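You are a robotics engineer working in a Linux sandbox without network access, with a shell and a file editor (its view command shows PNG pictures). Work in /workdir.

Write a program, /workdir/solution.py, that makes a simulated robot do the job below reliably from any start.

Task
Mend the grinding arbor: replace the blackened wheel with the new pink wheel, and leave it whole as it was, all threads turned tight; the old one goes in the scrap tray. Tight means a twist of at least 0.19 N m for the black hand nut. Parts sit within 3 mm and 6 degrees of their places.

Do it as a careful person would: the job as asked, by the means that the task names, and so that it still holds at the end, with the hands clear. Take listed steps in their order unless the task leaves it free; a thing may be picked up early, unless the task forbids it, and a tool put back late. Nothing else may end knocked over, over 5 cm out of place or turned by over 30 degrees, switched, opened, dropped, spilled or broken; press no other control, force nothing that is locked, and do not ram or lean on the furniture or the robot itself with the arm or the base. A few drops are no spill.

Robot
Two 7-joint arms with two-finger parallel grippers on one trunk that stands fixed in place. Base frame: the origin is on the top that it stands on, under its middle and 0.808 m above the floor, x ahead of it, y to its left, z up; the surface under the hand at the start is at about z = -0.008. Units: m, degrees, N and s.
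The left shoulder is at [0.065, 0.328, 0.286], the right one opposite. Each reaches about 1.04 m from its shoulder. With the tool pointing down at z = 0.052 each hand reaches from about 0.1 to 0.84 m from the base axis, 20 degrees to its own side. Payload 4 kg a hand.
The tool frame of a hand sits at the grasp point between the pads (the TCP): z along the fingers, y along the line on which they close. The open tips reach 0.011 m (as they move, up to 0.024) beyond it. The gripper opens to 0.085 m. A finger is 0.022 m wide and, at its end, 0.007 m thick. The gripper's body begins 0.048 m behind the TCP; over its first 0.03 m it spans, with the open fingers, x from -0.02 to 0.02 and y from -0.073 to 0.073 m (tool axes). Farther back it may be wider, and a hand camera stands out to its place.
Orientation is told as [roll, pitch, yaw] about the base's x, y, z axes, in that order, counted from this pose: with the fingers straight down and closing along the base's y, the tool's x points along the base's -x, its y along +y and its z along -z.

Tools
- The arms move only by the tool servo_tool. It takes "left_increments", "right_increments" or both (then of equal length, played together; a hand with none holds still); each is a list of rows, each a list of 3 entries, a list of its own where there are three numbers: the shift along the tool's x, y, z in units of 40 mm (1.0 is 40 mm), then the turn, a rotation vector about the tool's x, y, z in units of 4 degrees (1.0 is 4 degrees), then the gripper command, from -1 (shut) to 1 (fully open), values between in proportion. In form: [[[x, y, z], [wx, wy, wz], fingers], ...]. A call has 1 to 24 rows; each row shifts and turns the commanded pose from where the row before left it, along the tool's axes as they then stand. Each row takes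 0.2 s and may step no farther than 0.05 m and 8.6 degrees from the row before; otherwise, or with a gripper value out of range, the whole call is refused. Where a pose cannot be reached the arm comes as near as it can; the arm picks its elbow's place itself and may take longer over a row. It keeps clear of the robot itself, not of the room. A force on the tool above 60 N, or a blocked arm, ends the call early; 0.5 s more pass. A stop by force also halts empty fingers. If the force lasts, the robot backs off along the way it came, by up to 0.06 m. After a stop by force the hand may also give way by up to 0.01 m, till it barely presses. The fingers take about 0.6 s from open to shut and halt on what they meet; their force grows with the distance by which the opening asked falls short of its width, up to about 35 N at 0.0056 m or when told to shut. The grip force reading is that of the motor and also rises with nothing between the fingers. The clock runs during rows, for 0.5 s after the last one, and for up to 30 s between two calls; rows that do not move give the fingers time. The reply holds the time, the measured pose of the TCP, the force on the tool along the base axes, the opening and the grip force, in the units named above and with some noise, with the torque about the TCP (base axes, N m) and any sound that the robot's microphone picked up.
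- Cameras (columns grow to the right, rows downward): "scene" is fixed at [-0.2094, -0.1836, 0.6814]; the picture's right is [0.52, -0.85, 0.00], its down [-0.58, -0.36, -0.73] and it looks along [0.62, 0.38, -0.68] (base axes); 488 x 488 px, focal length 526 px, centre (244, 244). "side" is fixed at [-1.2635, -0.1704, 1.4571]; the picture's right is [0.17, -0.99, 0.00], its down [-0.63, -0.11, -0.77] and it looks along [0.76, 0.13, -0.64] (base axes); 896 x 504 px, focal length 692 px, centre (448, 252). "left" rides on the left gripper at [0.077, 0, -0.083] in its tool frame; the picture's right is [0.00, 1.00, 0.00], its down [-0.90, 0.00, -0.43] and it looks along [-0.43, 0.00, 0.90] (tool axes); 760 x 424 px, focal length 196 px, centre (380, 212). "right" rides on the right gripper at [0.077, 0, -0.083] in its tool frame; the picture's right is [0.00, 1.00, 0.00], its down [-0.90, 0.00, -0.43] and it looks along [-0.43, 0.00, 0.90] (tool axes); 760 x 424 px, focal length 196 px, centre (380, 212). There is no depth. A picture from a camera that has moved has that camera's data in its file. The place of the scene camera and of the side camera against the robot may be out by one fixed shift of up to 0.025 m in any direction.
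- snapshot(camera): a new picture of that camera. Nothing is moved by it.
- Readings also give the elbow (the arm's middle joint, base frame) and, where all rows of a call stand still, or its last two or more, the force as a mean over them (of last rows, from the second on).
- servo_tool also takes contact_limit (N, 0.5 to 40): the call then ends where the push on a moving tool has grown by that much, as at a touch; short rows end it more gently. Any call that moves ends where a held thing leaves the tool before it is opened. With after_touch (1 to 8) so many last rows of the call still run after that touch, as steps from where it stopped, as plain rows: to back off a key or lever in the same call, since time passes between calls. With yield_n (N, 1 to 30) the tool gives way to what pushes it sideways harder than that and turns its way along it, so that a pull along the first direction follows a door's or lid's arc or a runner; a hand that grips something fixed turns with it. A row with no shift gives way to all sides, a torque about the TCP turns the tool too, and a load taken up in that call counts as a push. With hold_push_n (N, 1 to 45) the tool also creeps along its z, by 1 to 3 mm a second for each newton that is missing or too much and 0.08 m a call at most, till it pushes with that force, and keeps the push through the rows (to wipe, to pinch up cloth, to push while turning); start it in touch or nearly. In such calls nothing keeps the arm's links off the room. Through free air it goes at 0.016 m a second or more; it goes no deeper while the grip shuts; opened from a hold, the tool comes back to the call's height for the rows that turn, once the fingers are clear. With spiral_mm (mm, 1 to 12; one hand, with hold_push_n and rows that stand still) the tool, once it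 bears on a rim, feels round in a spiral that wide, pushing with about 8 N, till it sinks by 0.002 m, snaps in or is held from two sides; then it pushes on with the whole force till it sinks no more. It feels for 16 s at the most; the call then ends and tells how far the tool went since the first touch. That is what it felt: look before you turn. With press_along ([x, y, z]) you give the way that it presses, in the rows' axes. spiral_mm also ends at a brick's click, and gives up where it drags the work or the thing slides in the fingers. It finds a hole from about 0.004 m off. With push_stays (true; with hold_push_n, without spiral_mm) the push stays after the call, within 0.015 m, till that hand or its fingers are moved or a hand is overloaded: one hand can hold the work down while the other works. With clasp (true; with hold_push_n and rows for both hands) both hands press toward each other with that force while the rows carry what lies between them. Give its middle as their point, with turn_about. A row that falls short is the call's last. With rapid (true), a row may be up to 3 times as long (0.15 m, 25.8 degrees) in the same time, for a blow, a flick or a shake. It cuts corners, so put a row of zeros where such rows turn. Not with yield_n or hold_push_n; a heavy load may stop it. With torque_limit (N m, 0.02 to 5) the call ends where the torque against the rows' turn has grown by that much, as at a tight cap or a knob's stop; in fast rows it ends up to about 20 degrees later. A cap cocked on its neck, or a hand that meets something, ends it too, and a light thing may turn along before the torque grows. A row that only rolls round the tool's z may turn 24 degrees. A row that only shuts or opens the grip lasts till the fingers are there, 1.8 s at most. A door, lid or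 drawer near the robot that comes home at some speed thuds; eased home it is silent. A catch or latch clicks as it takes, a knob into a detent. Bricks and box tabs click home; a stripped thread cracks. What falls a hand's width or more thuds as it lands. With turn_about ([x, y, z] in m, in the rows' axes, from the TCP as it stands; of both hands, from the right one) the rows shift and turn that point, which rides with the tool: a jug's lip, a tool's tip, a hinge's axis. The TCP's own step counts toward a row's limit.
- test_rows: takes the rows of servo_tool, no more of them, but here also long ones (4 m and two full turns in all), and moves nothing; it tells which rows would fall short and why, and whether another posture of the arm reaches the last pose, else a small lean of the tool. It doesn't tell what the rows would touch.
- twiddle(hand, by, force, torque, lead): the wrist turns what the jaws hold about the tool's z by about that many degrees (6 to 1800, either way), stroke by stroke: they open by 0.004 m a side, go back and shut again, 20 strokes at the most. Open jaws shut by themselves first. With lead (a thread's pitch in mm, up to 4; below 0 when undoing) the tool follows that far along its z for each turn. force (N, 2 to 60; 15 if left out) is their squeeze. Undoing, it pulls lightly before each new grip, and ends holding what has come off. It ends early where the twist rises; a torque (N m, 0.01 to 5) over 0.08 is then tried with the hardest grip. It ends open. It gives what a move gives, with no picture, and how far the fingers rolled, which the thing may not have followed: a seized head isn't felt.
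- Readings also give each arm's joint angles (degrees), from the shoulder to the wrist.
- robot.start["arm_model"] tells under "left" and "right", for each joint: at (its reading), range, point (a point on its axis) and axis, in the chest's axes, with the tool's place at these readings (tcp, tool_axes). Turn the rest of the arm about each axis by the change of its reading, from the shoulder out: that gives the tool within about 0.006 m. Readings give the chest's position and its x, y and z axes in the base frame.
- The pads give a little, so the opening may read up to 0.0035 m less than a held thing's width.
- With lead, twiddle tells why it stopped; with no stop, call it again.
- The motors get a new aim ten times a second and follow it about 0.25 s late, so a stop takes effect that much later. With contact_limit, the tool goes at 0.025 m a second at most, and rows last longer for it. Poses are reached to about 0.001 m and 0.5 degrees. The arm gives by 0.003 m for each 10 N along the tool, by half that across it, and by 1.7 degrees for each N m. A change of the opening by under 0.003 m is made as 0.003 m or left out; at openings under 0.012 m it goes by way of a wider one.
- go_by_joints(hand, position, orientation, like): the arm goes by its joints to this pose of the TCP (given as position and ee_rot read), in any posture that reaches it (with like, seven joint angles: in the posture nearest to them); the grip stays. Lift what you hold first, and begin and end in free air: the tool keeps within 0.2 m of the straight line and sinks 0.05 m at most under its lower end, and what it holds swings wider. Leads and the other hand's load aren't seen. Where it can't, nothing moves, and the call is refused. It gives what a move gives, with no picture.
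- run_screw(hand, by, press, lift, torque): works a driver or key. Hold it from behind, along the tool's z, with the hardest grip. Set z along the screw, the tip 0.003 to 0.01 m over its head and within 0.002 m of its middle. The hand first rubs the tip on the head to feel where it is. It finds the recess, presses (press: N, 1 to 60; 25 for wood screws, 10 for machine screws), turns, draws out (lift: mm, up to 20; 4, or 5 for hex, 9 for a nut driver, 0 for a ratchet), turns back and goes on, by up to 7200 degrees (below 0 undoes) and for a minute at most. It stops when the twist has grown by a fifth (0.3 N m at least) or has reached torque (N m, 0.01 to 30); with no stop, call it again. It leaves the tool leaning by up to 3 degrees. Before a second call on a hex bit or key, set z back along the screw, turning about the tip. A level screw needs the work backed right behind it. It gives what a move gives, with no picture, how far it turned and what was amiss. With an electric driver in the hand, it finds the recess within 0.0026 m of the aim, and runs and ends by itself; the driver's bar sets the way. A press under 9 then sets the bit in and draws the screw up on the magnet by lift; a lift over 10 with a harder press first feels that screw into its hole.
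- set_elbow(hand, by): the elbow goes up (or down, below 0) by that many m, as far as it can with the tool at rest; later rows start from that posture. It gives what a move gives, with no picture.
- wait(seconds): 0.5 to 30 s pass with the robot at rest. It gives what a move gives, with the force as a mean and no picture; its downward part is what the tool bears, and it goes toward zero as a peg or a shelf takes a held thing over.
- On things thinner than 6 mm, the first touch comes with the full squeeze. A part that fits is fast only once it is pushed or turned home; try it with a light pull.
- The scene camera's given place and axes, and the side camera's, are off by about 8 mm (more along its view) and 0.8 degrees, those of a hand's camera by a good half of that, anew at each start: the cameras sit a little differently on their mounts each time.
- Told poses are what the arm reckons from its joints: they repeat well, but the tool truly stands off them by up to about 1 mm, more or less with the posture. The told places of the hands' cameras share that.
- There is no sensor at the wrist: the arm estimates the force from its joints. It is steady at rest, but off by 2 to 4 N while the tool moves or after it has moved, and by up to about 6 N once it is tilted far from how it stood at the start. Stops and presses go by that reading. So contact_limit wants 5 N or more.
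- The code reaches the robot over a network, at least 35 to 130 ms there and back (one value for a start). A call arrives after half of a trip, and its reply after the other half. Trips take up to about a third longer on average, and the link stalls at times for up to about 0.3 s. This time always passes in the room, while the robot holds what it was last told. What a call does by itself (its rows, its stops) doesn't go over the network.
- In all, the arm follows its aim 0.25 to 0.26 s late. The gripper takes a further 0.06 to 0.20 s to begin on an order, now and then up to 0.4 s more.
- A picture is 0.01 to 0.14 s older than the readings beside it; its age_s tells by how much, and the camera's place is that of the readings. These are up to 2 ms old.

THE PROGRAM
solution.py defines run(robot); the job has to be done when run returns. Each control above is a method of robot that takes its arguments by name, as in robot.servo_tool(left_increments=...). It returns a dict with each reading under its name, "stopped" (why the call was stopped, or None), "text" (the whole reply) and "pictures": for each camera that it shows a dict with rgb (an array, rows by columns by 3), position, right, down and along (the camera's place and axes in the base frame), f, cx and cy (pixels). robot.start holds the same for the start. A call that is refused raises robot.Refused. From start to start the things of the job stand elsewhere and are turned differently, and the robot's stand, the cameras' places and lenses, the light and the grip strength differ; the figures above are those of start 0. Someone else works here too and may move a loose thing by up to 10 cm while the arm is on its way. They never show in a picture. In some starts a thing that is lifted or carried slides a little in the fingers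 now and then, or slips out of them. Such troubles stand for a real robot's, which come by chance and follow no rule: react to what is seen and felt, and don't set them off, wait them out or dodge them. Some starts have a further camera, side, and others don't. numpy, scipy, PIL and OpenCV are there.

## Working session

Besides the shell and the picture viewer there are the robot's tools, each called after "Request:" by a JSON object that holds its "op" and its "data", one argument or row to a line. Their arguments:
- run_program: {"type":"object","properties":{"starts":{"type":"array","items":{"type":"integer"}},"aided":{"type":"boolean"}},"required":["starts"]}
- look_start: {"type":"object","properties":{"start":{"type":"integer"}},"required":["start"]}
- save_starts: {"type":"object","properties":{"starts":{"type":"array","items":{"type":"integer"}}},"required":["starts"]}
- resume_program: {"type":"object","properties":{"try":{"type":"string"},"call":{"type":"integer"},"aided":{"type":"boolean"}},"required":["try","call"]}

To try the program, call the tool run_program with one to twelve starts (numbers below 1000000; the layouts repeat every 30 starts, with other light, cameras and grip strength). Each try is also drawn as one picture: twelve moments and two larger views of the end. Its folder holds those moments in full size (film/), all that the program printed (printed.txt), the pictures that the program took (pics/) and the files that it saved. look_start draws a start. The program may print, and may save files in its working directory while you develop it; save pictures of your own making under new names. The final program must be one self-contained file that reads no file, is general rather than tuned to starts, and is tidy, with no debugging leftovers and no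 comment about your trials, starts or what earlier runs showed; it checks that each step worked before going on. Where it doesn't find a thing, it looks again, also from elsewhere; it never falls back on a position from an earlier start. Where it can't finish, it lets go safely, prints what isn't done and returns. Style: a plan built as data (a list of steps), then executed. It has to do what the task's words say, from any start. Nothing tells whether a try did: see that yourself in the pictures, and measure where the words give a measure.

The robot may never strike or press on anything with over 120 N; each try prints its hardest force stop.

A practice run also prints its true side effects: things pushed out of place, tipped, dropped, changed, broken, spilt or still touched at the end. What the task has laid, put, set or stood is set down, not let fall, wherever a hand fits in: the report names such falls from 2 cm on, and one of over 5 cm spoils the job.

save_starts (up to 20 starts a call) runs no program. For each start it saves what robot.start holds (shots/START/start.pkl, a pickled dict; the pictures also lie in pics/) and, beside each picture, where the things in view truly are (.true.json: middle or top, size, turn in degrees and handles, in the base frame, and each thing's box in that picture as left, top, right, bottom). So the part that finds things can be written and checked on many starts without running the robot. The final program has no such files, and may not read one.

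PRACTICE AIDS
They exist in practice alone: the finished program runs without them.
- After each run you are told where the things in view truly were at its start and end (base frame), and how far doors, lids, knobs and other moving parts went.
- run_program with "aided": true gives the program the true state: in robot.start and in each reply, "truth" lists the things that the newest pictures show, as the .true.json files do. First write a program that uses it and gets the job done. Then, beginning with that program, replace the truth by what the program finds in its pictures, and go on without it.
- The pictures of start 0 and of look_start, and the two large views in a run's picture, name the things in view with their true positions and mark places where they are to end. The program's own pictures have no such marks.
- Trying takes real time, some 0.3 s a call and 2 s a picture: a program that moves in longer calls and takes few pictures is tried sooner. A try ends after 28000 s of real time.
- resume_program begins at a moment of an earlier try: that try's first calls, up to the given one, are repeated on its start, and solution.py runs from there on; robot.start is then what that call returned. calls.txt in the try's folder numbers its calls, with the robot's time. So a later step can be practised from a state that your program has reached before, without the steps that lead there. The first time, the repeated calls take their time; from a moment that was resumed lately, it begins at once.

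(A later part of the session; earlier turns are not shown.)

Request:
{"op": "run_program", "data": {
  "starts": [6,10,16,17,23,27],
  "aided": true
}}

```text
start 6: the program ran to its end; ended at 75 s after 48 calls; force stops 0; side effects: none; picture: runs/014_start6/film.png
truly, at the start (base frame, m): pink wheel middle [0.326, 0.281, 0.007], turned 127.0 degrees; wide brass spacer middle [0.28, 0.123, 0.066], turned -124.0 degrees; thin green wheel middle [0.28, 0.123, 0.079], turned -124.0 degrees; steel flange middle [0.28, 0.123, 0.091], turned -124.0 degrees; black hand nut middle [0.28, 0.123, 0.106], turned -124.0 degrees; blackened wheel middle [0.28, 0.123, 0.049], turned -124.0 degrees; scrap top [0.194, -0.089, 0.001], turned -123.0 degrees; leaflet middle [0.607, 0.09, 0.13], turned -128.0 degrees; scrap tray middle [0.194, -0.089, 0.012], turned -123.0 degrees; coarse blue wheel middle [0.482, 0.312, 0.005], turned -124.0 degrees
truly, at the end (base frame, m): pink wheel middle [0.326, 0.281, 0.007], turned 127.0 degrees; wide brass spacer middle [0.28, 0.123, 0.066], turned -124.0 degrees; thin green wheel middle [0.28, 0.123, 0.079], turned -124.0 degrees; steel flange middle [0.28, 0.123, 0.091], turned -124.0 degrees; black hand nut middle [0.28, 0.123, 0.106], turned -124.0 degrees; blackened wheel middle [0.28, 0.123, 0.049], turned -124.0 degrees; scrap top [0.194, -0.089, 0.001], turned -123.0 degrees
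While trying to measure the arbor: the right hand cannot look at the black hand nut from all round.
While trying to measure the arbor: the right hand cannot look at the black hand nut from all round.
Not done: measure the arbor; drop black hand nut; drop steel flange; drop thin green wheel; drop brass spacer; drop blackened wheel; drop pink wheel.
calls 48 real 58s cpu 3s

start 10: the program ran to its end; ended at 383 s after 267 calls; force stops 0; side effects: ga nut on the floor; ga flange was dropped, not set down; ga nut was dropped, not set down; picture: runs/014_start10/film.png
truly, at the start (base frame, m): pink wheel middle [0.663, 0.124, 0.002], turned -40.0 degrees; thin green wheel middle [0.543, -0.043, 0.074], turned 173.0 degrees; steel flange middle [0.543, -0.043, 0.086], turned 173.0 degrees; black hand nut middle [0.543, -0.043, 0.101], turned 173.0 degrees; blackened wheel middle [0.543, -0.043, 0.044], turned 173.0 degrees; scrap top [0.304, 0.011, -0.004], turned -153.0 degrees; leaflet middle [0.471, -0.216, 0.125], turned 172.0 degrees; scrap tray middle [0.304, 0.011, 0.007], turned -153.0 degrees
truly, at the end (base frame, m): pink wheel middle [0.663, 0.124, 0.002], turned -40.0 degrees; thin green wheel middle [0.543, -0.043, 0.074], turned 173.0 degrees; steel flange middle [0.322, -0.073, -0.002], turned 65.0 degrees; blackened wheel middle [0.543, -0.043, 0.044], turned 173.0 degrees; scrap top [0.304, 0.011, -0.004], turned -153.0 degrees
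black hand nut off 6 -> r 227 z 0 tilt 180
black hand nut off 34 -> r 2829 z -790 tilt 90
no hand reaches the place of the black hand nut
steel flange off 45 -> r 223 z 0 tilt 0
While trying to drop steel flange: no hand reaches the place of the steel flange.
While trying to drop steel flange: no hand reaches the place of the steel flange.
Not done: drop steel flange; drop thin green wheel; drop brass spacer; drop blackened wheel; drop pink wheel.
calls 267 real 327s cpu 9s

start 16: the program ran to its end; ended at 421 s after 270 calls; force stops 0; side effects: none; picture: runs/014_start16/film.png
truly, at the start (base frame, m): pink wheel middle [0.25, -0.023, 0.009], turned 126.0 degrees; thin green wheel middle [0.377, -0.064, 0.081], turned -13.0 degrees; steel flange middle [0.377, -0.064, 0.093], turned -13.0 degrees; black hand nut middle [0.377, -0.064, 0.108], turned -13.0 degrees; blackened wheel middle [0.377, -0.064, 0.051], turned -13.0 degrees; scrap top [0.604, -0.1, 0.003], turned -4.0 degrees; leaflet middle [0.494, 0.18, 0.132], turned -1.0 degrees; coarse blue wheel middle [0.127, 0.056, 0.007], turned -13.0 degrees
truly, at the end (base frame, m): 
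black hand nut off 20 -> r 140 z 1 tilt 0
While trying to drop black hand nut: the right hand finds no way to its place.
black hand nut off 20 -> r 149 z 11 tilt 90
steel flange off 7 -> r 115 z 1 tilt 0
steel flange GONE
While trying to drop thin green wheel: the right hand finds no way to its place.
While trying to drop thin green wheel: the right hand finds no way to its place.
Not done: drop thin green wheel; drop brass spacer; drop blackened wheel; drop pink wheel.
calls 270 real 383s cpu 9s

start 17: the program ran to its end; ended at 366 s after 249 calls; force stops 0; side effects: none; picture: runs/014_start17/film.png
truly, at the start (base frame, m): pink wheel middle [0.272, 0.057, 0.004], turned 20.0 degrees; thin green wheel middle [0.433, 0.041, 0.076], turned 10.0 degrees; steel flange middle [0.433, 0.041, 0.088], turned 10.0 degrees; black hand nut middle [0.433, 0.041, 0.102], turned 10.0 degrees; blackened wheel middle [0.433, 0.041, 0.046], turned 10.0 degrees; scrap top [0.641, 0.081, -0.002], turned 38.0 degrees; leaflet middle [0.449, 0.259, 0.126], turned 6.0 degrees; scrap tray middle [0.641, 0.081, 0.009], turned 38.0 degrees
truly, at the end (base frame, m): pink wheel middle [0.272, 0.057, 0.004], turned 20.0 degrees; thin green wheel middle [0.433, 0.041, 0.076], turned 10.0 degrees; steel flange middle [0.383, 0.134, 0.0], turned 14.0 degrees; black hand nut middle [0.606, -0.012, 0.002], turned 130.0 degrees; blackened wheel middle [0.433, 0.041, 0.046], turned 10.0 degrees; scrap top [0.642, 0.081, -0.002], turned 39.0 degrees; leaflet middle [0.449, 0.259, 0.126], turned 6.0 degrees
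black hand nut off 12 -> r 190 z 1 tilt 180
black hand nut off 5 -> r 181 z 1 tilt 180
steel flange off 34 -> r 105 z 1 tilt 180
While trying to drop steel flange: no hand reaches the place of the steel flange.
While trying to drop steel flange: no hand reaches the place of the steel flange.
Not done: drop steel flange; drop thin green wheel; drop brass spacer; drop blackened wheel; drop pink wheel.
calls 249 real 308s cpu 8s

start 23: the program ran to its end; ended at 473 s after 343 calls; force stops 0; side effects: ga worn was dropped, not set down; ga green was dropped, not set down; ga spacer was dropped, not set down; ga flange was dropped, not set down; picture: runs/014_start23/film.png
truly, at the start (base frame, m): pink wheel middle [0.62, 0.043, 0.009], turned -14.0 degrees; thin green wheel middle [0.507, -0.007, 0.081], turned 179.0 degrees; steel flange middle [0.507, -0.007, 0.093], turned 179.0 degrees; black hand nut middle [0.507, -0.007, 0.108], turned 179.0 degrees; blackened wheel middle [0.507, -0.007, 0.051], turned 179.0 degrees; scrap top [0.246, 0.031, 0.003], turned -171.0 degrees; leaflet middle [0.533, -0.269, 0.132], turned 166.0 degrees; scrap tray middle [0.246, 0.031, 0.014], turned -171.0 degrees
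truly, at the end (base frame, m): pink wheel middle [0.519, -0.124, 0.025], turned 96.0 degrees; wide brass spacer middle [0.421, 0.143, 0.006], turned -126.0 degrees; thin green wheel middle [0.524, 0.073, 0.005], turned 146.0 degrees; steel flange middle [0.564, -0.138, 0.005], turned 114.0 degrees; black hand nut middle [0.618, -0.159, 0.007], turned -169.0 degrees; blackened wheel middle [0.533, -0.167, 0.016], turned 71.0 degrees; scrap top [0.246, 0.031, 0.003], turned -171.0 degrees; leaflet middle [0.526, -0.29, 0.132], turned 170.0 degrees; coarse blue wheel middle [0.775, -0.072, 0.007], turned 179.0 degrees; scrap tray middle [0.246, 0.031, 0.014], turned -171.0 degrees
black hand nut off 17 -> r 193 z 0 tilt 180
black hand nut off 33 -> r 188 z 0 tilt 0
steel flange off 33 -> r 164 z 0 tilt 180
steel flange GONE
thin green wheel GONE
brass spacer GONE
blackened wheel off 7 -> r 151 z 8 tilt 162
pink wheel off 13 -> r 118 z 16 tilt 42
The arbor is mended and the blackened wheel is in the scrap tray.
calls 343 real 416s cpu 8s

start 27: the program ran to its end; ended at 287 s after 176 calls; force stops 0; side effects: none; picture: runs/014_start27/film.png
truly, at the start (base frame, m): pink wheel middle [0.179, -0.177, 0.005], turned -157.0 degrees; wide brass spacer middle [0.406, 0.006, 0.064], turned 1.0 degrees; thin green wheel middle [0.406, 0.006, 0.077], turned 1.0 degrees; steel flange middle [0.406, 0.006, 0.089], turned 1.0 degrees; black hand nut middle [0.406, 0.006, 0.104], turned 1.0 degrees; blackened wheel middle [0.406, 0.006, 0.047], turned 1.0 degrees; scrap top [0.602, 0.032, -0.001], turned 6.0 degrees; leaflet middle [0.499, 0.329, 0.128], turned 4.0 degrees; scrap tray middle [0.602, 0.032, 0.01], turned 6.0 degrees
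truly, at the end (base frame, m): 
black hand nut GONE
While trying to drop steel flange: the steel flange slipped out of the fingers.
While trying to drop steel flange: the left hand finds no way to its place.
Not done: drop steel flange; drop thin green wheel; drop brass spacer; drop blackened wheel; drop pink wheel.
calls 176 real 259s cpu 6s
```

```bash
cd /workdir && cat build.sh && wc -l src/*.py && ls runs | tail -30
```

```text
#!/bin/bash
# build.sh [dev] : concatenate the sources into solution.py
cd /workdir; cat src/[0-9]*.py > solution.py; cp solution.py dev/sol.py
if [ "$1" = dev ]; then cat dev/debug.py >> solution.py; fi
if [ -n "$2" ]; then cat $2 >> solution.py; fi
python -m py_compile solution.py && wc -l solution.py
  104 src/00_head.py
  198 src/10_vision.py
  255 src/20_fit.py
  277 src/30_arm.py
   80 src/40_bench.py
  598 src/50_job.py
 1512 total
004_start0
005_start0
006_start0
007_start0
008_start0
009_start0
010_start1
010_start12
010_start2
011_start0
011_start2
012_start2
013_start0
013_start1
013_start11
013_start13
013_start18
013_start19
013_start20
013_start26
013_start29
013_start4
013_start7
013_start8
014_start10
014_start16
014_start17
014_start23
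014_start27
014_start6
```

```bash
cd /workdir && cat src/00_head.py src/10_vision.py
```

```text
"""Mend the grinding arbor: swap the blackened wheel for the pink one.

The stack is taken off the spindle from the top down and laid out on the table,
the blackened wheel goes into the scrap tray, and the stack is built up again on
the pink wheel.  PLAN, at the end of the file, lists the steps; Job carries them out.

Lengths are in m and angles in degrees; places are in the robot's base frame.
"""

from collections import namedtuple
from contextlib import suppress
from itertools import islice, product

import cv2
import numpy as np
from scipy import ndimage
from scipy.optimize import least_squares
from scipy.spatial.transform import Rotation

# ---------------------------------------------------------------------------
# The things of the job
# ---------------------------------------------------------------------------

# Every part is a ring.  "seat" is the height of its underside over the table
# when it sits on the spindle.  Colours are relative to the table's; "label" is
# the colour of a wheel's paper label.
Part = namedtuple("Part", "name radius bore height seat colour label")

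CREAM = (1.25, 1.2, 1.13)
NUT = Part("black hand nut", 0.0177, 0.007, 0.016, 0.1005, (0.28, 0.28, 0.31), None)
FLANGE = Part("steel flange", 0.021, 0.009, 0.012, 0.088, (1.02, 1.0, 1.05), None)
GREEN = Part("thin green wheel", 0.028, 0.0095, 0.012, 0.076, (0.58, 0.93, 0.76), CREAM)
SPACER = Part("brass spacer", 0.018, 0.009, 0.014, 0.062, (1.05, 0.76, 0.25), None)
WORN = Part("blackened wheel", 0.028, 0.0095, 0.020, 0.042, (0.5, 0.38, 0.42), (0.6, 0.55, 0.5))
PINK = Part("pink wheel", 0.028, 0.0095, 0.020, 0.042, (1.28, 0.78, 0.88), CREAM)
BLUE = Part("coarse blue wheel", 0.028, 0.0095, 0.016, None, (0.58, 0.8, 1.2), CREAM)
PLATE = Part("arbor's foot", 0.051, 0.0, 0.012, 0.0, (0.5, 0.58, 0.62), None)

LABEL_RADIUS = 0.020
SPINDLE_TOP = 0.113
THREAD_PITCH = 0.00175
THREAD_LENGTH = 0.0105
TRAY_SIZE = np.array([0.13, 0.11, 0.03])
TRAY_FLOOR = 0.004

UP = np.array([0.0, 0.0, 1.0])

# A part in space: its middle and the direction of its axis.
Ring = namedtuple("Ring", "part centre axis", defaults=[UP])


class Setback(Exception):
    """A step did not work out this time."""


class NoWay(Setback):
    """No clear way leads to where a hand is wanted."""


class Slip(Setback):
    """A ring has left the fingers."""

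    def __init__(self, ring):
        super().__init__(f"the {ring.part.name} slipped out of the fingers")
        self.ring = ring


def unit(vector):
    return vector / np.linalg.norm(vector, axis=-1, keepdims=True)


def wrap(angle):
    return (angle + 180.0) % 360.0 - 180.0


def bearing(vector):
    return np.degrees(np.arctan2(vector[1], vector[0]))


def toward(angle):
    return np.array([np.cos(np.radians(angle)), np.sin(np.radians(angle)), 0.0])


def at_height(place, z):
    return np.array([place[0], place[1], z])


def apart(a, b):
    """Distance as seen from above."""
    return np.linalg.norm(np.asarray(a)[..., :2] - np.asarray(b)[..., :2], axis=-1)


def level_grid(centre, reach, step, z):
    """Points of a level square around centre; the first index runs along x."""
    offsets = np.arange(-reach, reach + step / 2, step)
    x, y = np.meshgrid(centre[0] + offsets, centre[1] + offsets, indexing="ij")
    return np.stack([x, y, np.full_like(x, z)], axis=-1)


def stacked(parts, foot):
    """The rings of parts that sit on the spindle whose foot is given."""
    return [Ring(part, foot + UP * (part.seat + part.height / 2)) for part in parts]


# ---------------------------------------------------------------------------
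# Pictures
# ---------------------------------------------------------------------------

def shades(rgb):
    """Brightness and two colour differences, weighted for comparing patches."""
    red, green, blue = np.moveaxis(np.asarray(rgb, np.float32), -1, 0)
    return np.stack([(red + green + blue) / 3, 1.3 * (red - green),
                     1.3 * (blue - (red + green) / 2)], axis=-1)


class View:
    """A picture with its camera's place, in colours relative to the table's.

    mount corrects the camera's place: a shift and a rotation vector (radians),
    both in the camera's axes.
    """

    def __init__(self, picture, mount=np.zeros(6)):
        self.told_eye = np.asarray(picture["position"], float)
        self.told_axes = np.column_stack([picture[k] for k in ("right", "down", "along")])
        self.focal = picture["f"]
        self.middle = np.array([picture["cx"], picture["cy"]]) - 0.5
        self.rgb = np.asarray(picture["rgb"], np.float32)
        self.size = np.array(self.rgb.shape[1::-1])
        self.remount(mount)
        self.rgb = self.rgb / self._table_colour()
        self.shades = shades(self.rgb)

    def remount(self, mount):
        self.eye = self.told_eye + self.told_axes @ mount[:3]
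        self.axes = self.told_axes @ Rotation.from_rotvec(mount[3:]).as_matrix()

    def _table_colour(self):
        """The usual colour of the brighter half of the table near the camera's aim."""
        aim = self.ground(self.middle - [0, 0.15 * self.size[1]], 0.0)
        if self.eye[2] > 0.58:
            aim = np.array([0.4, 0.0, 0.0])
        reach = min(0.25, self.eye[2])
        points = level_grid(aim, reach, reach / 25, 0.0).reshape(-1, 3)
        colours = self.sample(self.rgb, points[self.shows(points)])
        if len(colours) < 50:
            colours = self.rgb[::8, ::8].reshape(-1, 3)
        light = colours.sum(axis=1)
        usual = (light >= np.percentile(light, 40)) & (light <= np.percentile(light, 80))
        return np.maximum(np.median(colours[usual], axis=0), 1.0)

    def project(self, points):
        local = (np.asarray(points) - self.eye) @ self.axes
        return local[..., :2] / np.maximum(local[..., 2:], 1e-3) * self.focal + self.middle

    def shows(self, points, margin=1):
        pixels = self.project(points)
        return np.all((pixels >= margin) & (pixels <= self.size - 1 - margin), axis=-1)

    def rays(self, pixels):
        flat = (np.asarray(pixels) - self.middle) / self.focal
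        return np.concatenate([flat, np.ones_like(flat[..., :1])], axis=-1) @ self.axes.T

    def ground(self, pixels, z):
        """Where the rays of these pixels meet the level z."""
        rays = self.rays(pixels)
        return self.eye + rays * (z - self.eye[2]) / np.minimum(rays[..., 2:], -1e-3)

    def scale(self, point):
        """Pixels per metre at this point."""
        return self.focal / max((point - self.eye) @ self.axes[:, 2], 0.02)

    def sample(self, image, points):
        return read_pixels(image, self.project(points))


def read_pixels(image, pixels):
    """Interpolated values of an image at (column, row) places."""
    where = [pixels[..., 1], pixels[..., 0]]
    if image.ndim == 2:
        return ndimage.map_coordinates(image, where, order=1, mode="nearest")
    return np.stack([read_pixels(image[..., k], pixels) for k in range(image.shape[2])], axis=-1)


# ---------------------------------------------------------------------------
# Finding rings: paint what they should look like, and match that
# ---------------------------------------------------------------------------

MISS, THROUGH, BORE, SIDE, FACE, LABEL = range(6)


def cast(ring, eye, rays):
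    """What each ray from eye meets of a ring."""
    part, origin = ring.part, eye - ring.centre
    axis = ring.axis if origin @ ring.axis > 0 else -ring.axis
    fall = np.minimum(rays @ axis, -1e-6)[..., None]

    def crossing(level):
        return origin + rays * (level - origin @ axis) / fall - level * axis

    upper, lower = crossing(part.height / 2), crossing(-part.height / 2)
    way = lower - upper
    share = np.clip(-np.sum(upper * way, -1) / (np.sum(way * way, -1) + 1e-12), 0, 1)
    nearest = np.linalg.norm(upper + share[..., None] * way, axis=-1)
    enters, leaves = np.linalg.norm(upper, axis=-1), np.linalg.norm(lower, axis=-1)
    return np.select(
        [(enters < part.bore) & (leaves < part.bore), enters < part.bore,
         (enters < LABEL_RADIUS) & (part.label is not None), enters < part.radius,
         nearest < part.radius],
        [THROUGH, BORE, LABEL, FACE, SIDE], MISS)


def paint(view, rings, pixels):
    """The expected shades of these pixels; rings are listed from the lowest up."""
    rays = view.rays(pixels)
    image = np.full(rays.shape, 0.92, np.float32)
    for ring in rings:
        colour, met = np.array(ring.part.colour), cast(ring, view.eye, rays)
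        if ring.part is FLANGE and len(rings) == 1 and np.any(met == FACE):
            # Polished steel is as bright as whatever it mirrors.
            colour *= np.clip(np.median(read_pixels(view.shades[..., 0], pixels[met == FACE])), 0.45, 1.2)
        palette = np.array([colour, [0.25] * 3, 0.45 * colour, 0.8 * colour, colour,
                            ring.part.label or colour])
        image[met != MISS] = palette[met[met != MISS]]
    return cv2.GaussianBlur(shades(image), (0, 0), 0.9)


def match(view, rings, slack):
    """How well the picture shows these rings within slack of their place.

    Returns the likeness (1 at best) and the level shift that gives it.
    """
    top = rings[-1].centre
    turn = np.linspace(0, 360, 12, endpoint=False)
    around = np.array([toward(angle) for angle in turn])
    hull = np.concatenate([
        ring.centre + around * (ring.part.radius + 0.008) + side * UP * half_height(ring)
        for ring in rings for side in (-1, 1)])
    corners = view.project(hull)
    low = np.maximum(np.floor(corners.min(axis=0)), 0).astype(int)
    high = np.minimum(np.ceil(corners.max(axis=0)) + 1, view.size).astype(int)
    if not view.shows(top) or np.any(high - low < 6) or np.any(high - low > 260):
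        return 0.0, np.zeros(3)
    pixels = np.stack(np.meshgrid(np.arange(low[0], high[0]), np.arange(low[1], high[1])), -1)
    pattern = paint(view, rings, pixels)
    play = int(np.ceil(slack * view.scale(top)))
    first, last = np.maximum(low - play, 0), np.minimum(high + play, view.size)
    window = view.shades[first[1]:last[1], first[0]:last[0]]
    _, likeness, _, (x, y) = cv2.minMaxLoc(cv2.matchTemplate(window, pattern, cv2.TM_CCOEFF_NORMED))
    seen = window[y:y + pattern.shape[0], x:x + pattern.shape[1]]
    contrast = np.sqrt(seen.var(axis=(0, 1)).sum() / (pattern.var(axis=(0, 1)).sum() + 1e-9))
    shift = view.ground(view.project(top) + first + (x, y) - low, top[2]) - top
    return likeness * min(1.0, contrast / 0.5, 2.5 / (contrast + 1e-9)), shift


def half_height(ring):
    """How far a ring reaches above and below its middle."""
    upright = abs(ring.axis[2])
    return ring.part.height / 2 * upright + ring.part.radius * np.sqrt(max(0.0, 1 - upright ** 2))


def colour_spots(view, part, centre, reach, z, count):
    """Places at the level z where the picture has a blob of the part's colour."""
    step = 0.003
    grid = level_grid(centre, reach, step, z)
    seen = view.sample(view.shades, grid)
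    colour, size = (((0.3,) * 3, part.bore) if part is FLANGE else (part.colour, part.radius))
    alike = np.exp(-np.sum(((seen - shades(colour)) / [0.4, 0.25, 0.25]) ** 2, axis=-1))
    alike *= view.shows(grid)
    blob = (ndimage.gaussian_filter(alike, 0.75 * size / step)
            - ndimage.gaussian_filter(alike, 1.6 * size / step))
    peaks = (blob == ndimage.maximum_filter(blob, 9)) & (blob > 0.003)
    return grid[peaks][np.argsort(-blob[peaks])[:count]]


def sightings(views, part, build, z, centre, reach, count=6):
    """Likely places of a thing as (likeness in each view, place), the best first.

    part gives the colour to look for, at the level z; build(place) gives the
    rings that the thing consists of.
    """
    groups = []
    for number, view in enumerate(views):
        for spot in colour_spots(view, part, centre, reach, z, count):
            spot = spot + match(view, build(spot), 0.025)[1]
            likeness, shift = match(view, build(spot), 0.004)
            if likeness < 0.5:
                continue
            place = spot + shift
            group = next((g for g in groups if apart(g[0][2], place) < 0.052), None)
            if group is None:
                groups.append([(number, likeness, place)])
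            elif all(entry[0] != number for entry in group):
                group.append((number, likeness, place))
    found = []
    for group in groups:
        numbers, likeness, places = zip(*group)
        weights = [1 / np.sum((views[n].eye - p) ** 2) ** 2 for n, p in zip(numbers, places)]
        found.append((np.array(likeness), np.average(places, axis=0, weights=weights)))
    return sorted(found, key=lambda entry: -np.sum((entry[0] - 0.5) ** 2))
```

```bash
cd /workdir && cat src/20_fit.py src/40_bench.py
```

```text
# ---------------------------------------------------------------------------
# Measuring rings: fit their outlines to the edges in the pictures
# ---------------------------------------------------------------------------

def outline(view, rings):
    """Visible points on the rings' edges, and the way outward at each in the picture."""
    points, normals = [], []
    for number, (part, centre, axis) in enumerate(rings):
        across = unit(np.cross(axis, view.axes[:, 1]))
        turn = np.linspace(0, 2 * np.pi, 64, endpoint=False)[:, None]
        out = across * np.cos(turn) + np.cross(axis, across) * np.sin(turn)
        face = axis * part.height / 2 * np.sign((view.eye - centre) @ axis)
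        near = out @ (view.eye - centre) > part.radius
        edges = [centre + out * part.radius + np.where(near[:, None], -face, face)]
        if part.label is not None:
            edges.append(centre + face + out * LABEL_RADIUS)
        elif part is FLANGE and len(rings) == 1:
            edges.append(centre + face + out * part.bore)
        for edge in edges:
            along = unit(view.project(edge + 1e-4 * np.cross(axis, out)) - view.project(edge))
            visible = view.shows(edge, 5)
            for upper in rings[number + 1:]:
                wider = upper._replace(part=upper.part._replace(radius=upper.part.radius + 0.0015))
                visible &= cast(wider, view.eye, edge - view.eye) == MISS
            points.append(edge[visible])
            normals.append(np.column_stack([along[:, 1], -along[:, 0]])[visible])
    return np.concatenate(points), np.concatenate(normals)


def find_edges(view, points, normals, search):
    """The strongest edge within search pixels of each point: its pixel and a weight."""
    steps = np.arange(-search - 0.5, search + 0.51, 0.25)
    start = view.project(points)
    line = start[:, None] + steps[None, :, None] * normals[:, None]
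    half = 0.75 * normals[:, None]
    slope = np.linalg.norm(read_pixels(view.shades, line + half)
                           - read_pixels(view.shades, line - half), axis=-1)
    slope = ndimage.gaussian_filter1d(slope, 1.0, axis=1, mode="nearest")
    before, here, after = slope[:, :-2], slope[:, 1:-1], slope[:, 2:]
    merit = here * (here >= before) * (here > after) * np.exp(-0.5 * (steps[1:-1] / search) ** 2)
    best = (np.arange(len(points)), merit.argmax(axis=1))
    bend = np.minimum(before[best] - 2 * here[best] + after[best], -1e-9)
    offset = steps[1:-1][best[1]] + np.clip(0.125 * (before[best] - after[best]) / bend, -0.25, 0.25)
    weight = np.clip((here[best] - 0.03) / 0.09, 0, 1) * (merit[best] > 0)
    return start + offset[:, None] * normals, weight


def fit_outline(views, rings, moved, spread, search=3.0):
    """Fit unknowns that move the rings, or the cameras, to the edges in the views.

    moved(unknowns) returns the rotation and the shift to apply to the rings;
    spread is how large each unknown is expected to be.  Returns the unknowns and
    the share of the outline that then lies on an edge.
    """
    unknowns = np.zeros(len(spread))
    for reach in (search, search, 2.0, 1.5):
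        turn, shift = moved(unknowns)
        placed = [Ring(r.part, turn @ r.centre + shift, turn @ r.axis) for r in rings]
        edges = []
        for view in views:
            points, normals = outline(view, placed)
            edges.append((view, (points - shift) @ turn, normals,
                          *find_edges(view, points, normals, reach)))
        weights = np.concatenate([entry[4] for entry in edges])

        def misses(values):
            turn, shift = moved(values)
            return np.concatenate([
                np.sum((view.project(points @ turn.T + shift) - pixels) * normals, axis=1)
                for view, points, normals, pixels, _ in edges])

        def cost(values):
            miss = misses(values)
            eased = np.sign(miss) * np.sqrt(np.log1p((miss / 0.6) ** 2))
            return np.concatenate([eased * weights, values / spread])

        unknowns = least_squares(cost, unknowns, x_scale=spread, max_nfev=12).x
    on_edge = (np.abs(misses(unknowns)) < 0.7) & (weights > 0.1)
    return unknowns, on_edge.sum() / max(len(on_edge), 1)


def measure(views, rings, spread=(0.005, 0.005, 0.001), search=3.0):
    """By how much the rings stand off their supposed place, and the fit's quality."""
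    return fit_outline(views, rings, lambda shift: (np.eye(3), shift), np.array(spread), search)


def support(view, rings):
    """The share of the rings' outline that lies on edges of the picture."""
    points, normals = outline(view, rings)
    pixels, weights = find_edges(view, points, normals, 2.0)
    return np.sum(weights * np.exp(-np.sum((pixels - view.project(points)) ** 2, axis=1))) / max(len(points), 1)


def nut_rise(view, foot):
    """How far the nut stands over its seat, by its far rim; None if that is not seen."""
    rises = np.arange(-0.004, THREAD_LENGTH + 0.008, 0.00025)
    out = np.array([toward(bearing(foot - view.eye) + angle) for angle in range(-50, 51, 5)])
    top = foot + UP * (NUT.seat + NUT.height + rises[:, None, None])
    inside, outside = (view.sample(view.rgb.max(axis=-1), top + out * (NUT.radius + off))
                       for off in (-0.0012, 0.0008))
    step = np.median(outside - inside, axis=1)
    return rises[step.argmax()] if step.max() > 0.15 else None


def calibrate(views, rings):
    """Find a hand camera's true mount from views of the same rings from all round.

    The rings' height must be right.  Returns the mount, the rings' level shift
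    and the fit's quality.
    """
    spread = np.array([0.004] * 3 + [0.008] * 3 + [0.02] * 2)
    top = rings[-1].centre
    pixels = [view.project(top + match(view, rings, 0.015)[1]) for view in views]

    def moved(values):
        for view in views:
            view.remount(values[:6])
        return np.eye(3), np.append(values[6:], 0.0)

    def rough_cost(values):
        place = top + moved(values)[1]
        return np.concatenate([view.project(place) - seen for view, seen in zip(views, pixels)]
                              + [values / spread])

    rough = least_squares(rough_cost, np.zeros(8), x_scale=spread, loss="soft_l1").x
    fine, quality = fit_outline(views, rings, lambda values: moved(rough + values), spread, 2.5)
    return (rough + fine)[:6], moved(rough + fine)[1], quality


# ---------------------------------------------------------------------------
# Finding the tray, the leaflet and bare table
# ---------------------------------------------------------------------------

# The leaflet leans back from its foot line.  Its dark figures, by which it is
# recognised, are given as (across, up, width, height, darkness).
LEAFLET_WIDTH, LEAFLET_LENGTH, LEAFLET_DEPTH, LEAFLET_SLOPE = 0.42, 0.305, 0.193, 60.0
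LEAFLET_FIGURES = [
    (-0.079, 0.291, 0.237, 0.022, 0.4), (-0.152, 0.181, 0.080, 0.030, 0.7),
    (-0.050, 0.220, 0.038, 0.026, 0.35), (-0.049, 0.168, 0.080, 0.030, 0.25),
    (0.050, 0.210, 0.038, 0.028, 0.6), (0.050, 0.158, 0.060, 0.030, 0.2),
    (0.152, 0.228, 0.032, 0.020, 0.5), (0.152, 0.166, 0.075, 0.030, 0.25),
    (-0.153, 0.076, 0.046, 0.027, 0.3), (-0.050, 0.078, 0.034, 0.024, 0.8),
    (0.050, 0.089, 0.034, 0.060, 0.55), (0.051, 0.045, 0.080, 0.030, 0.7),
    (0.152, 0.067, 0.062, 0.060, 0.7), (-0.015, 0.127, 0.020, 0.014, 0.8)]

# A thing on the table: a point at table level and the direction of its length.
Placement = namedtuple("Placement", "place yaw")


def in_frame(placement, points):
    """Points as (along, across, up) of a placed thing."""
    axes = np.column_stack([toward(placement.yaw), toward(placement.yaw + 90), UP])
    return (points - placement.place) @ axes


def past_gripper(pixels):
    """Which pixels of a hand camera cannot show its own gripper."""
    below = pixels[..., 1] - 222
    return (below < 0) | (np.abs(pixels[..., 0] - 380) > 85 + 1.6 * below)


def is_hand_view(view):
    return view.focal < 300


def find_leaflet(views, near, table):
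    """The middle of the leaflet's foot line, or None; it faces the place near."""
    step = 0.01
    across, up = np.arange(-0.7, 0.701, step), np.arange(0.01, 0.301, step)
    u, v = np.meshgrid(np.arange(-0.2, 0.201, step), up)
    pattern = sum(dark * np.clip((wide / 2 - abs(u - x)) / step + 0.5, 0, 1)
                  * np.clip((high / 2 - abs(v - y)) / step + 0.5, 0, 1)
                  for x, y, wide, high, dark in LEAFLET_FIGURES)
    pattern = ndimage.gaussian_filter(pattern, 0.7).astype(np.float32)
    inks = []
    for view in views:
        light = view.shades[..., 0]
        paper = cv2.morphologyEx(light, cv2.MORPH_CLOSE, np.ones((55, 55), np.uint8))
        ink = 1 - light / np.maximum(paper, 0.2)
        if is_hand_view(view):
            ink[~past_gripper(np.moveaxis(np.indices(ink.shape)[::-1], 0, -1))] = 0.15
        inks.append(cv2.GaussianBlur(ink, (0, 0), 3.0))
    gaps, slope = np.arange(0.04, 0.5, 0.0125), np.radians(LEAFLET_SLOPE)
    best, found = 0.3, None
    for yaw in range(0, 360, 5):
        side, back = toward(yaw), toward(yaw + 90)
        points = (at_height(near, table) + gaps[:, None, None, None] * back
                  + up[:, None, None] * (back * np.cos(slope) + UP * np.sin(slope))
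                  + across[:, None] * side).reshape(-1, len(across), 3)
        merit = 0
        for view, ink in zip(views, inks):
            strips = cv2.remap(ink, view.project(points).astype(np.float32), None,
                               cv2.INTER_LINEAR, borderValue=0.15)
            likeness = cv2.matchTemplate(strips, pattern, cv2.TM_CCOEFF_NORMED)[::len(up)]
            merit = merit + np.clip(likeness, 0, 0.99) ** 3 * (likeness < 0.99)
        gap, column = np.unravel_index(np.argmax(merit), merit.shape)
        if merit[gap, column] > best:
            best = merit[gap, column]
            offset = gaps[gap] * back + across[column + pattern.shape[1] // 2] * side
            found = Placement(at_height(near, table) + offset, yaw)
    return found


def tray_corners(tray):
    """Points that span the tray, with its corners cut."""
    length, width = toward(tray.yaw), toward(tray.yaw + 90)
    return np.array([tray.place + a * (TRAY_SIZE[0] / 2 - cut) * length
                     + b * (TRAY_SIZE[1] / 2 - 0.005 + cut) * width + z * UP
                     for a, b, cut, z in product((-1, 1), (-1, 1), (0, 0.005), (0, TRAY_SIZE[2]))])


def find_tray(view, table):
    """The red tray in one view as (share of its outline that was seen, placement)."""
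    red, green, blue = np.moveaxis(cv2.GaussianBlur(view.rgb, (0, 0), 0.7), -1, 0)
    mask = (red > 1.75 * np.maximum(green, blue)) & (red > 0.25)
    best = (0.0, None)
    for contour in cv2.findContours(mask.astype(np.uint8), cv2.RETR_EXTERNAL, cv2.CHAIN_APPROX_NONE)[0]:
        pixels = contour[::max(1, len(contour) // 70), 0].astype(float)
        flat = view.ground(pixels, table + TRAY_SIZE[2] / 2)[:, :2].astype(np.float32)
        middle, sides, angle = cv2.minAreaRect(flat * 1000)
        if not (50 < min(sides) and 100 < max(sides) < 230):
            continue

        def shape(values):
            corners = view.project(tray_corners(Placement(at_height(values, table), values[2])))
            return corners[cv2.convexHull(corners.astype(np.float32), returnPoints=False)[:, 0]]

        def misses(values):
            corners = shape(values)
            along = unit(np.roll(corners, -1, axis=0) - corners)
            outward = np.column_stack([along[:, 1], -along[:, 0]])
            beyond = np.sum((pixels[:, None] - corners) * outward, axis=-1).max(axis=1)
            return beyond / view.scale(at_height(values, table))

        for yaw in (angle, angle + 90):
            fit = least_squares(misses, [middle[0] / 1000, middle[1] / 1000, yaw],
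                                x_scale=[0.01, 0.01, 10], loss="cauchy", f_scale=0.004)
            seen = cv2.arcLength(pixels.astype(np.float32), True) * np.mean(np.exp(-(fit.fun / 0.005) ** 2))
            share = seen / max(cv2.arcLength(shape(fit.x).astype(np.float32), True),
                               cv2.arcLength(pixels.astype(np.float32), True))
            if share > best[0]:
                best = (share, Placement(at_height(fit.x, table), fit.x[2]))
    return best


def bare_table(view, grid):
    """Which points of a level grid a hand camera shows as plain table."""
    smooth = cv2.GaussianBlur(view.shades, (0, 0), 1.2)
    light = np.maximum(smooth[..., 0], 0.05)
    steep = np.linalg.norm(np.gradient(np.log(light)), axis=0)
    plain = (np.linalg.norm(smooth[..., 1:], axis=-1) < 0.14 * light) & (light > 0.5) & (steep < 0.045)
    pixels = view.project(grid)
    return (read_pixels(plain.astype(np.float32), pixels) > 0.9) & view.shows(grid, 3) & past_gripper(pixels)



# ---------------------------------------------------------------------------
# What is where, and how to get round it
# ---------------------------------------------------------------------------

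# The robot's own upright parts as (x, y, radius, top).
ROBOT_POSTS = [(0.0, 0.0, 0.06, 0.12), (-0.02, 0.0, 0.035, 1.0),
               (0.06, 0.33, 0.06, 0.34), (0.06, -0.33, 0.06, 0.34)]
HEADINGS = range(0, 360, 15)


class Bench:
    """What is known of the things on the bench."""

    def __init__(self):
        self.table = 0.0
        self.foot = None                # of the spindle, at the table's level
        self.stack = [WORN, SPACER, GREEN, FLANGE, NUT]
        self.loose = {}                 # Part -> Ring
        self.tray = self.leaflet = None

    def drop(self, part, place):
        """Note that a part is to be looked for on the table round this place."""
        self.loose[part] = Ring(part, at_height(place, self.table + part.height / 2))

    def distance(self, points, ignore=None):
        """From each point to the nearest thing, leaving out the part ignore."""
        posts = ROBOT_POSTS + [(*self.foot[:2], PLATE.radius, self.table + 0.016)]
        if ignore not in self.stack:
            posts.append((*self.foot[:2], 0.029, self.table + 0.12))
        posts += [(*ring.centre[:2], part.radius, ring.centre[2] + half_height(ring))
                  for part, ring in self.loose.items() if part is not ignore]
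        posts = np.array(posts)
        outside = [np.stack([apart(points[:, None], posts) - posts[:, 2], points[:, 2:] - posts[:, 3]], -1)]

        local = np.abs(in_frame(self.tray, points))
        wall = np.abs(np.max(local[:, :2] - TRAY_SIZE[:2] / 2, axis=1) + 0.002) - 0.002
        outside.append(np.column_stack([wall, local[:, 2] - TRAY_SIZE[2]])[:, None])

        if self.leaflet is not None:
            across, back, up = in_frame(self.leaflet, points).T
            slope = np.radians(LEAFLET_SLOPE)
            wedge = np.max([up * np.cos(slope) - back * np.sin(slope), back - LEAFLET_DEPTH,
                            up - LEAFLET_LENGTH * np.sin(slope)], axis=0)
            outside.append(np.column_stack([abs(across) - LEAFLET_WIDTH / 2, wedge])[:, None] - 0.012)
        return np.linalg.norm(np.maximum(np.concatenate(outside, axis=1), 0), axis=-1).min(axis=1)

    def clearance(self, hand, pose, opening=None, ignore=None):
        """The room round the hand: as it is now, or empty with the given opening."""
        spheres = (hand.body(pose, hand.reading("gripper_width"), hand.load) if opening is None
                   else hand.body(pose, opening, None))
        other_arm = apart(spheres, hand.shoulder * [1, -1, 1]) - 0.055
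        return np.min(np.minimum(self.distance(spheres[:, :3], ignore), other_arm) - spheres[:, 3])

    def effort(self, hand, pose, opening=None, ignore=None):
        """How awkward a pose is; infinite where it cannot be taken."""
        strain = hand.strain(hand.wound(pose))
        room = self.clearance(hand, pose, opening, ignore) if strain < 1 else 0.0
        return strain ** 6 + 0.01 / room if room > 0.001 else np.inf

    def routes(self, hand, goal):
        """Clear ways to a pose, the lowest first."""
        start, goal = hand.pose, hand.wound(goal)
        ends = [(pose.place, self.clearance(hand, pose)) for pose in (start, goal)]
        limit = max(1.0, hand.strain(start))

        def passable(pose):
            needed = min(room - 0.003 + 0.12 * apart(pose.place, place) for place, room in ends)
            return hand.strain(pose) <= limit and self.clearance(hand, pose) > min(needed, 0.02)

        heights = np.arange(min(start.place[2], goal.place[2]), 0.46, 0.025)
        for z, arc, turn in product(heights, (0.0, 1.0), ("on the way", "first", "last")):
            over_start, over_goal = (raised(pose, max(z - pose.place[2], 0.0)) for pose in (start, goal))
            turning = {"on the way": [], "first": [over_start._replace(heading=goal.heading)],
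                       "last": [over_goal._replace(heading=start.heading)]}[turn]
            corners = [start, over_start, *turning, over_goal, goal]
            path = [pose for a, b in zip(corners, corners[1:]) for pose in hand.sweep(a, b, arc) + [b]]
            if all(map(passable, path)):
                yield path
```

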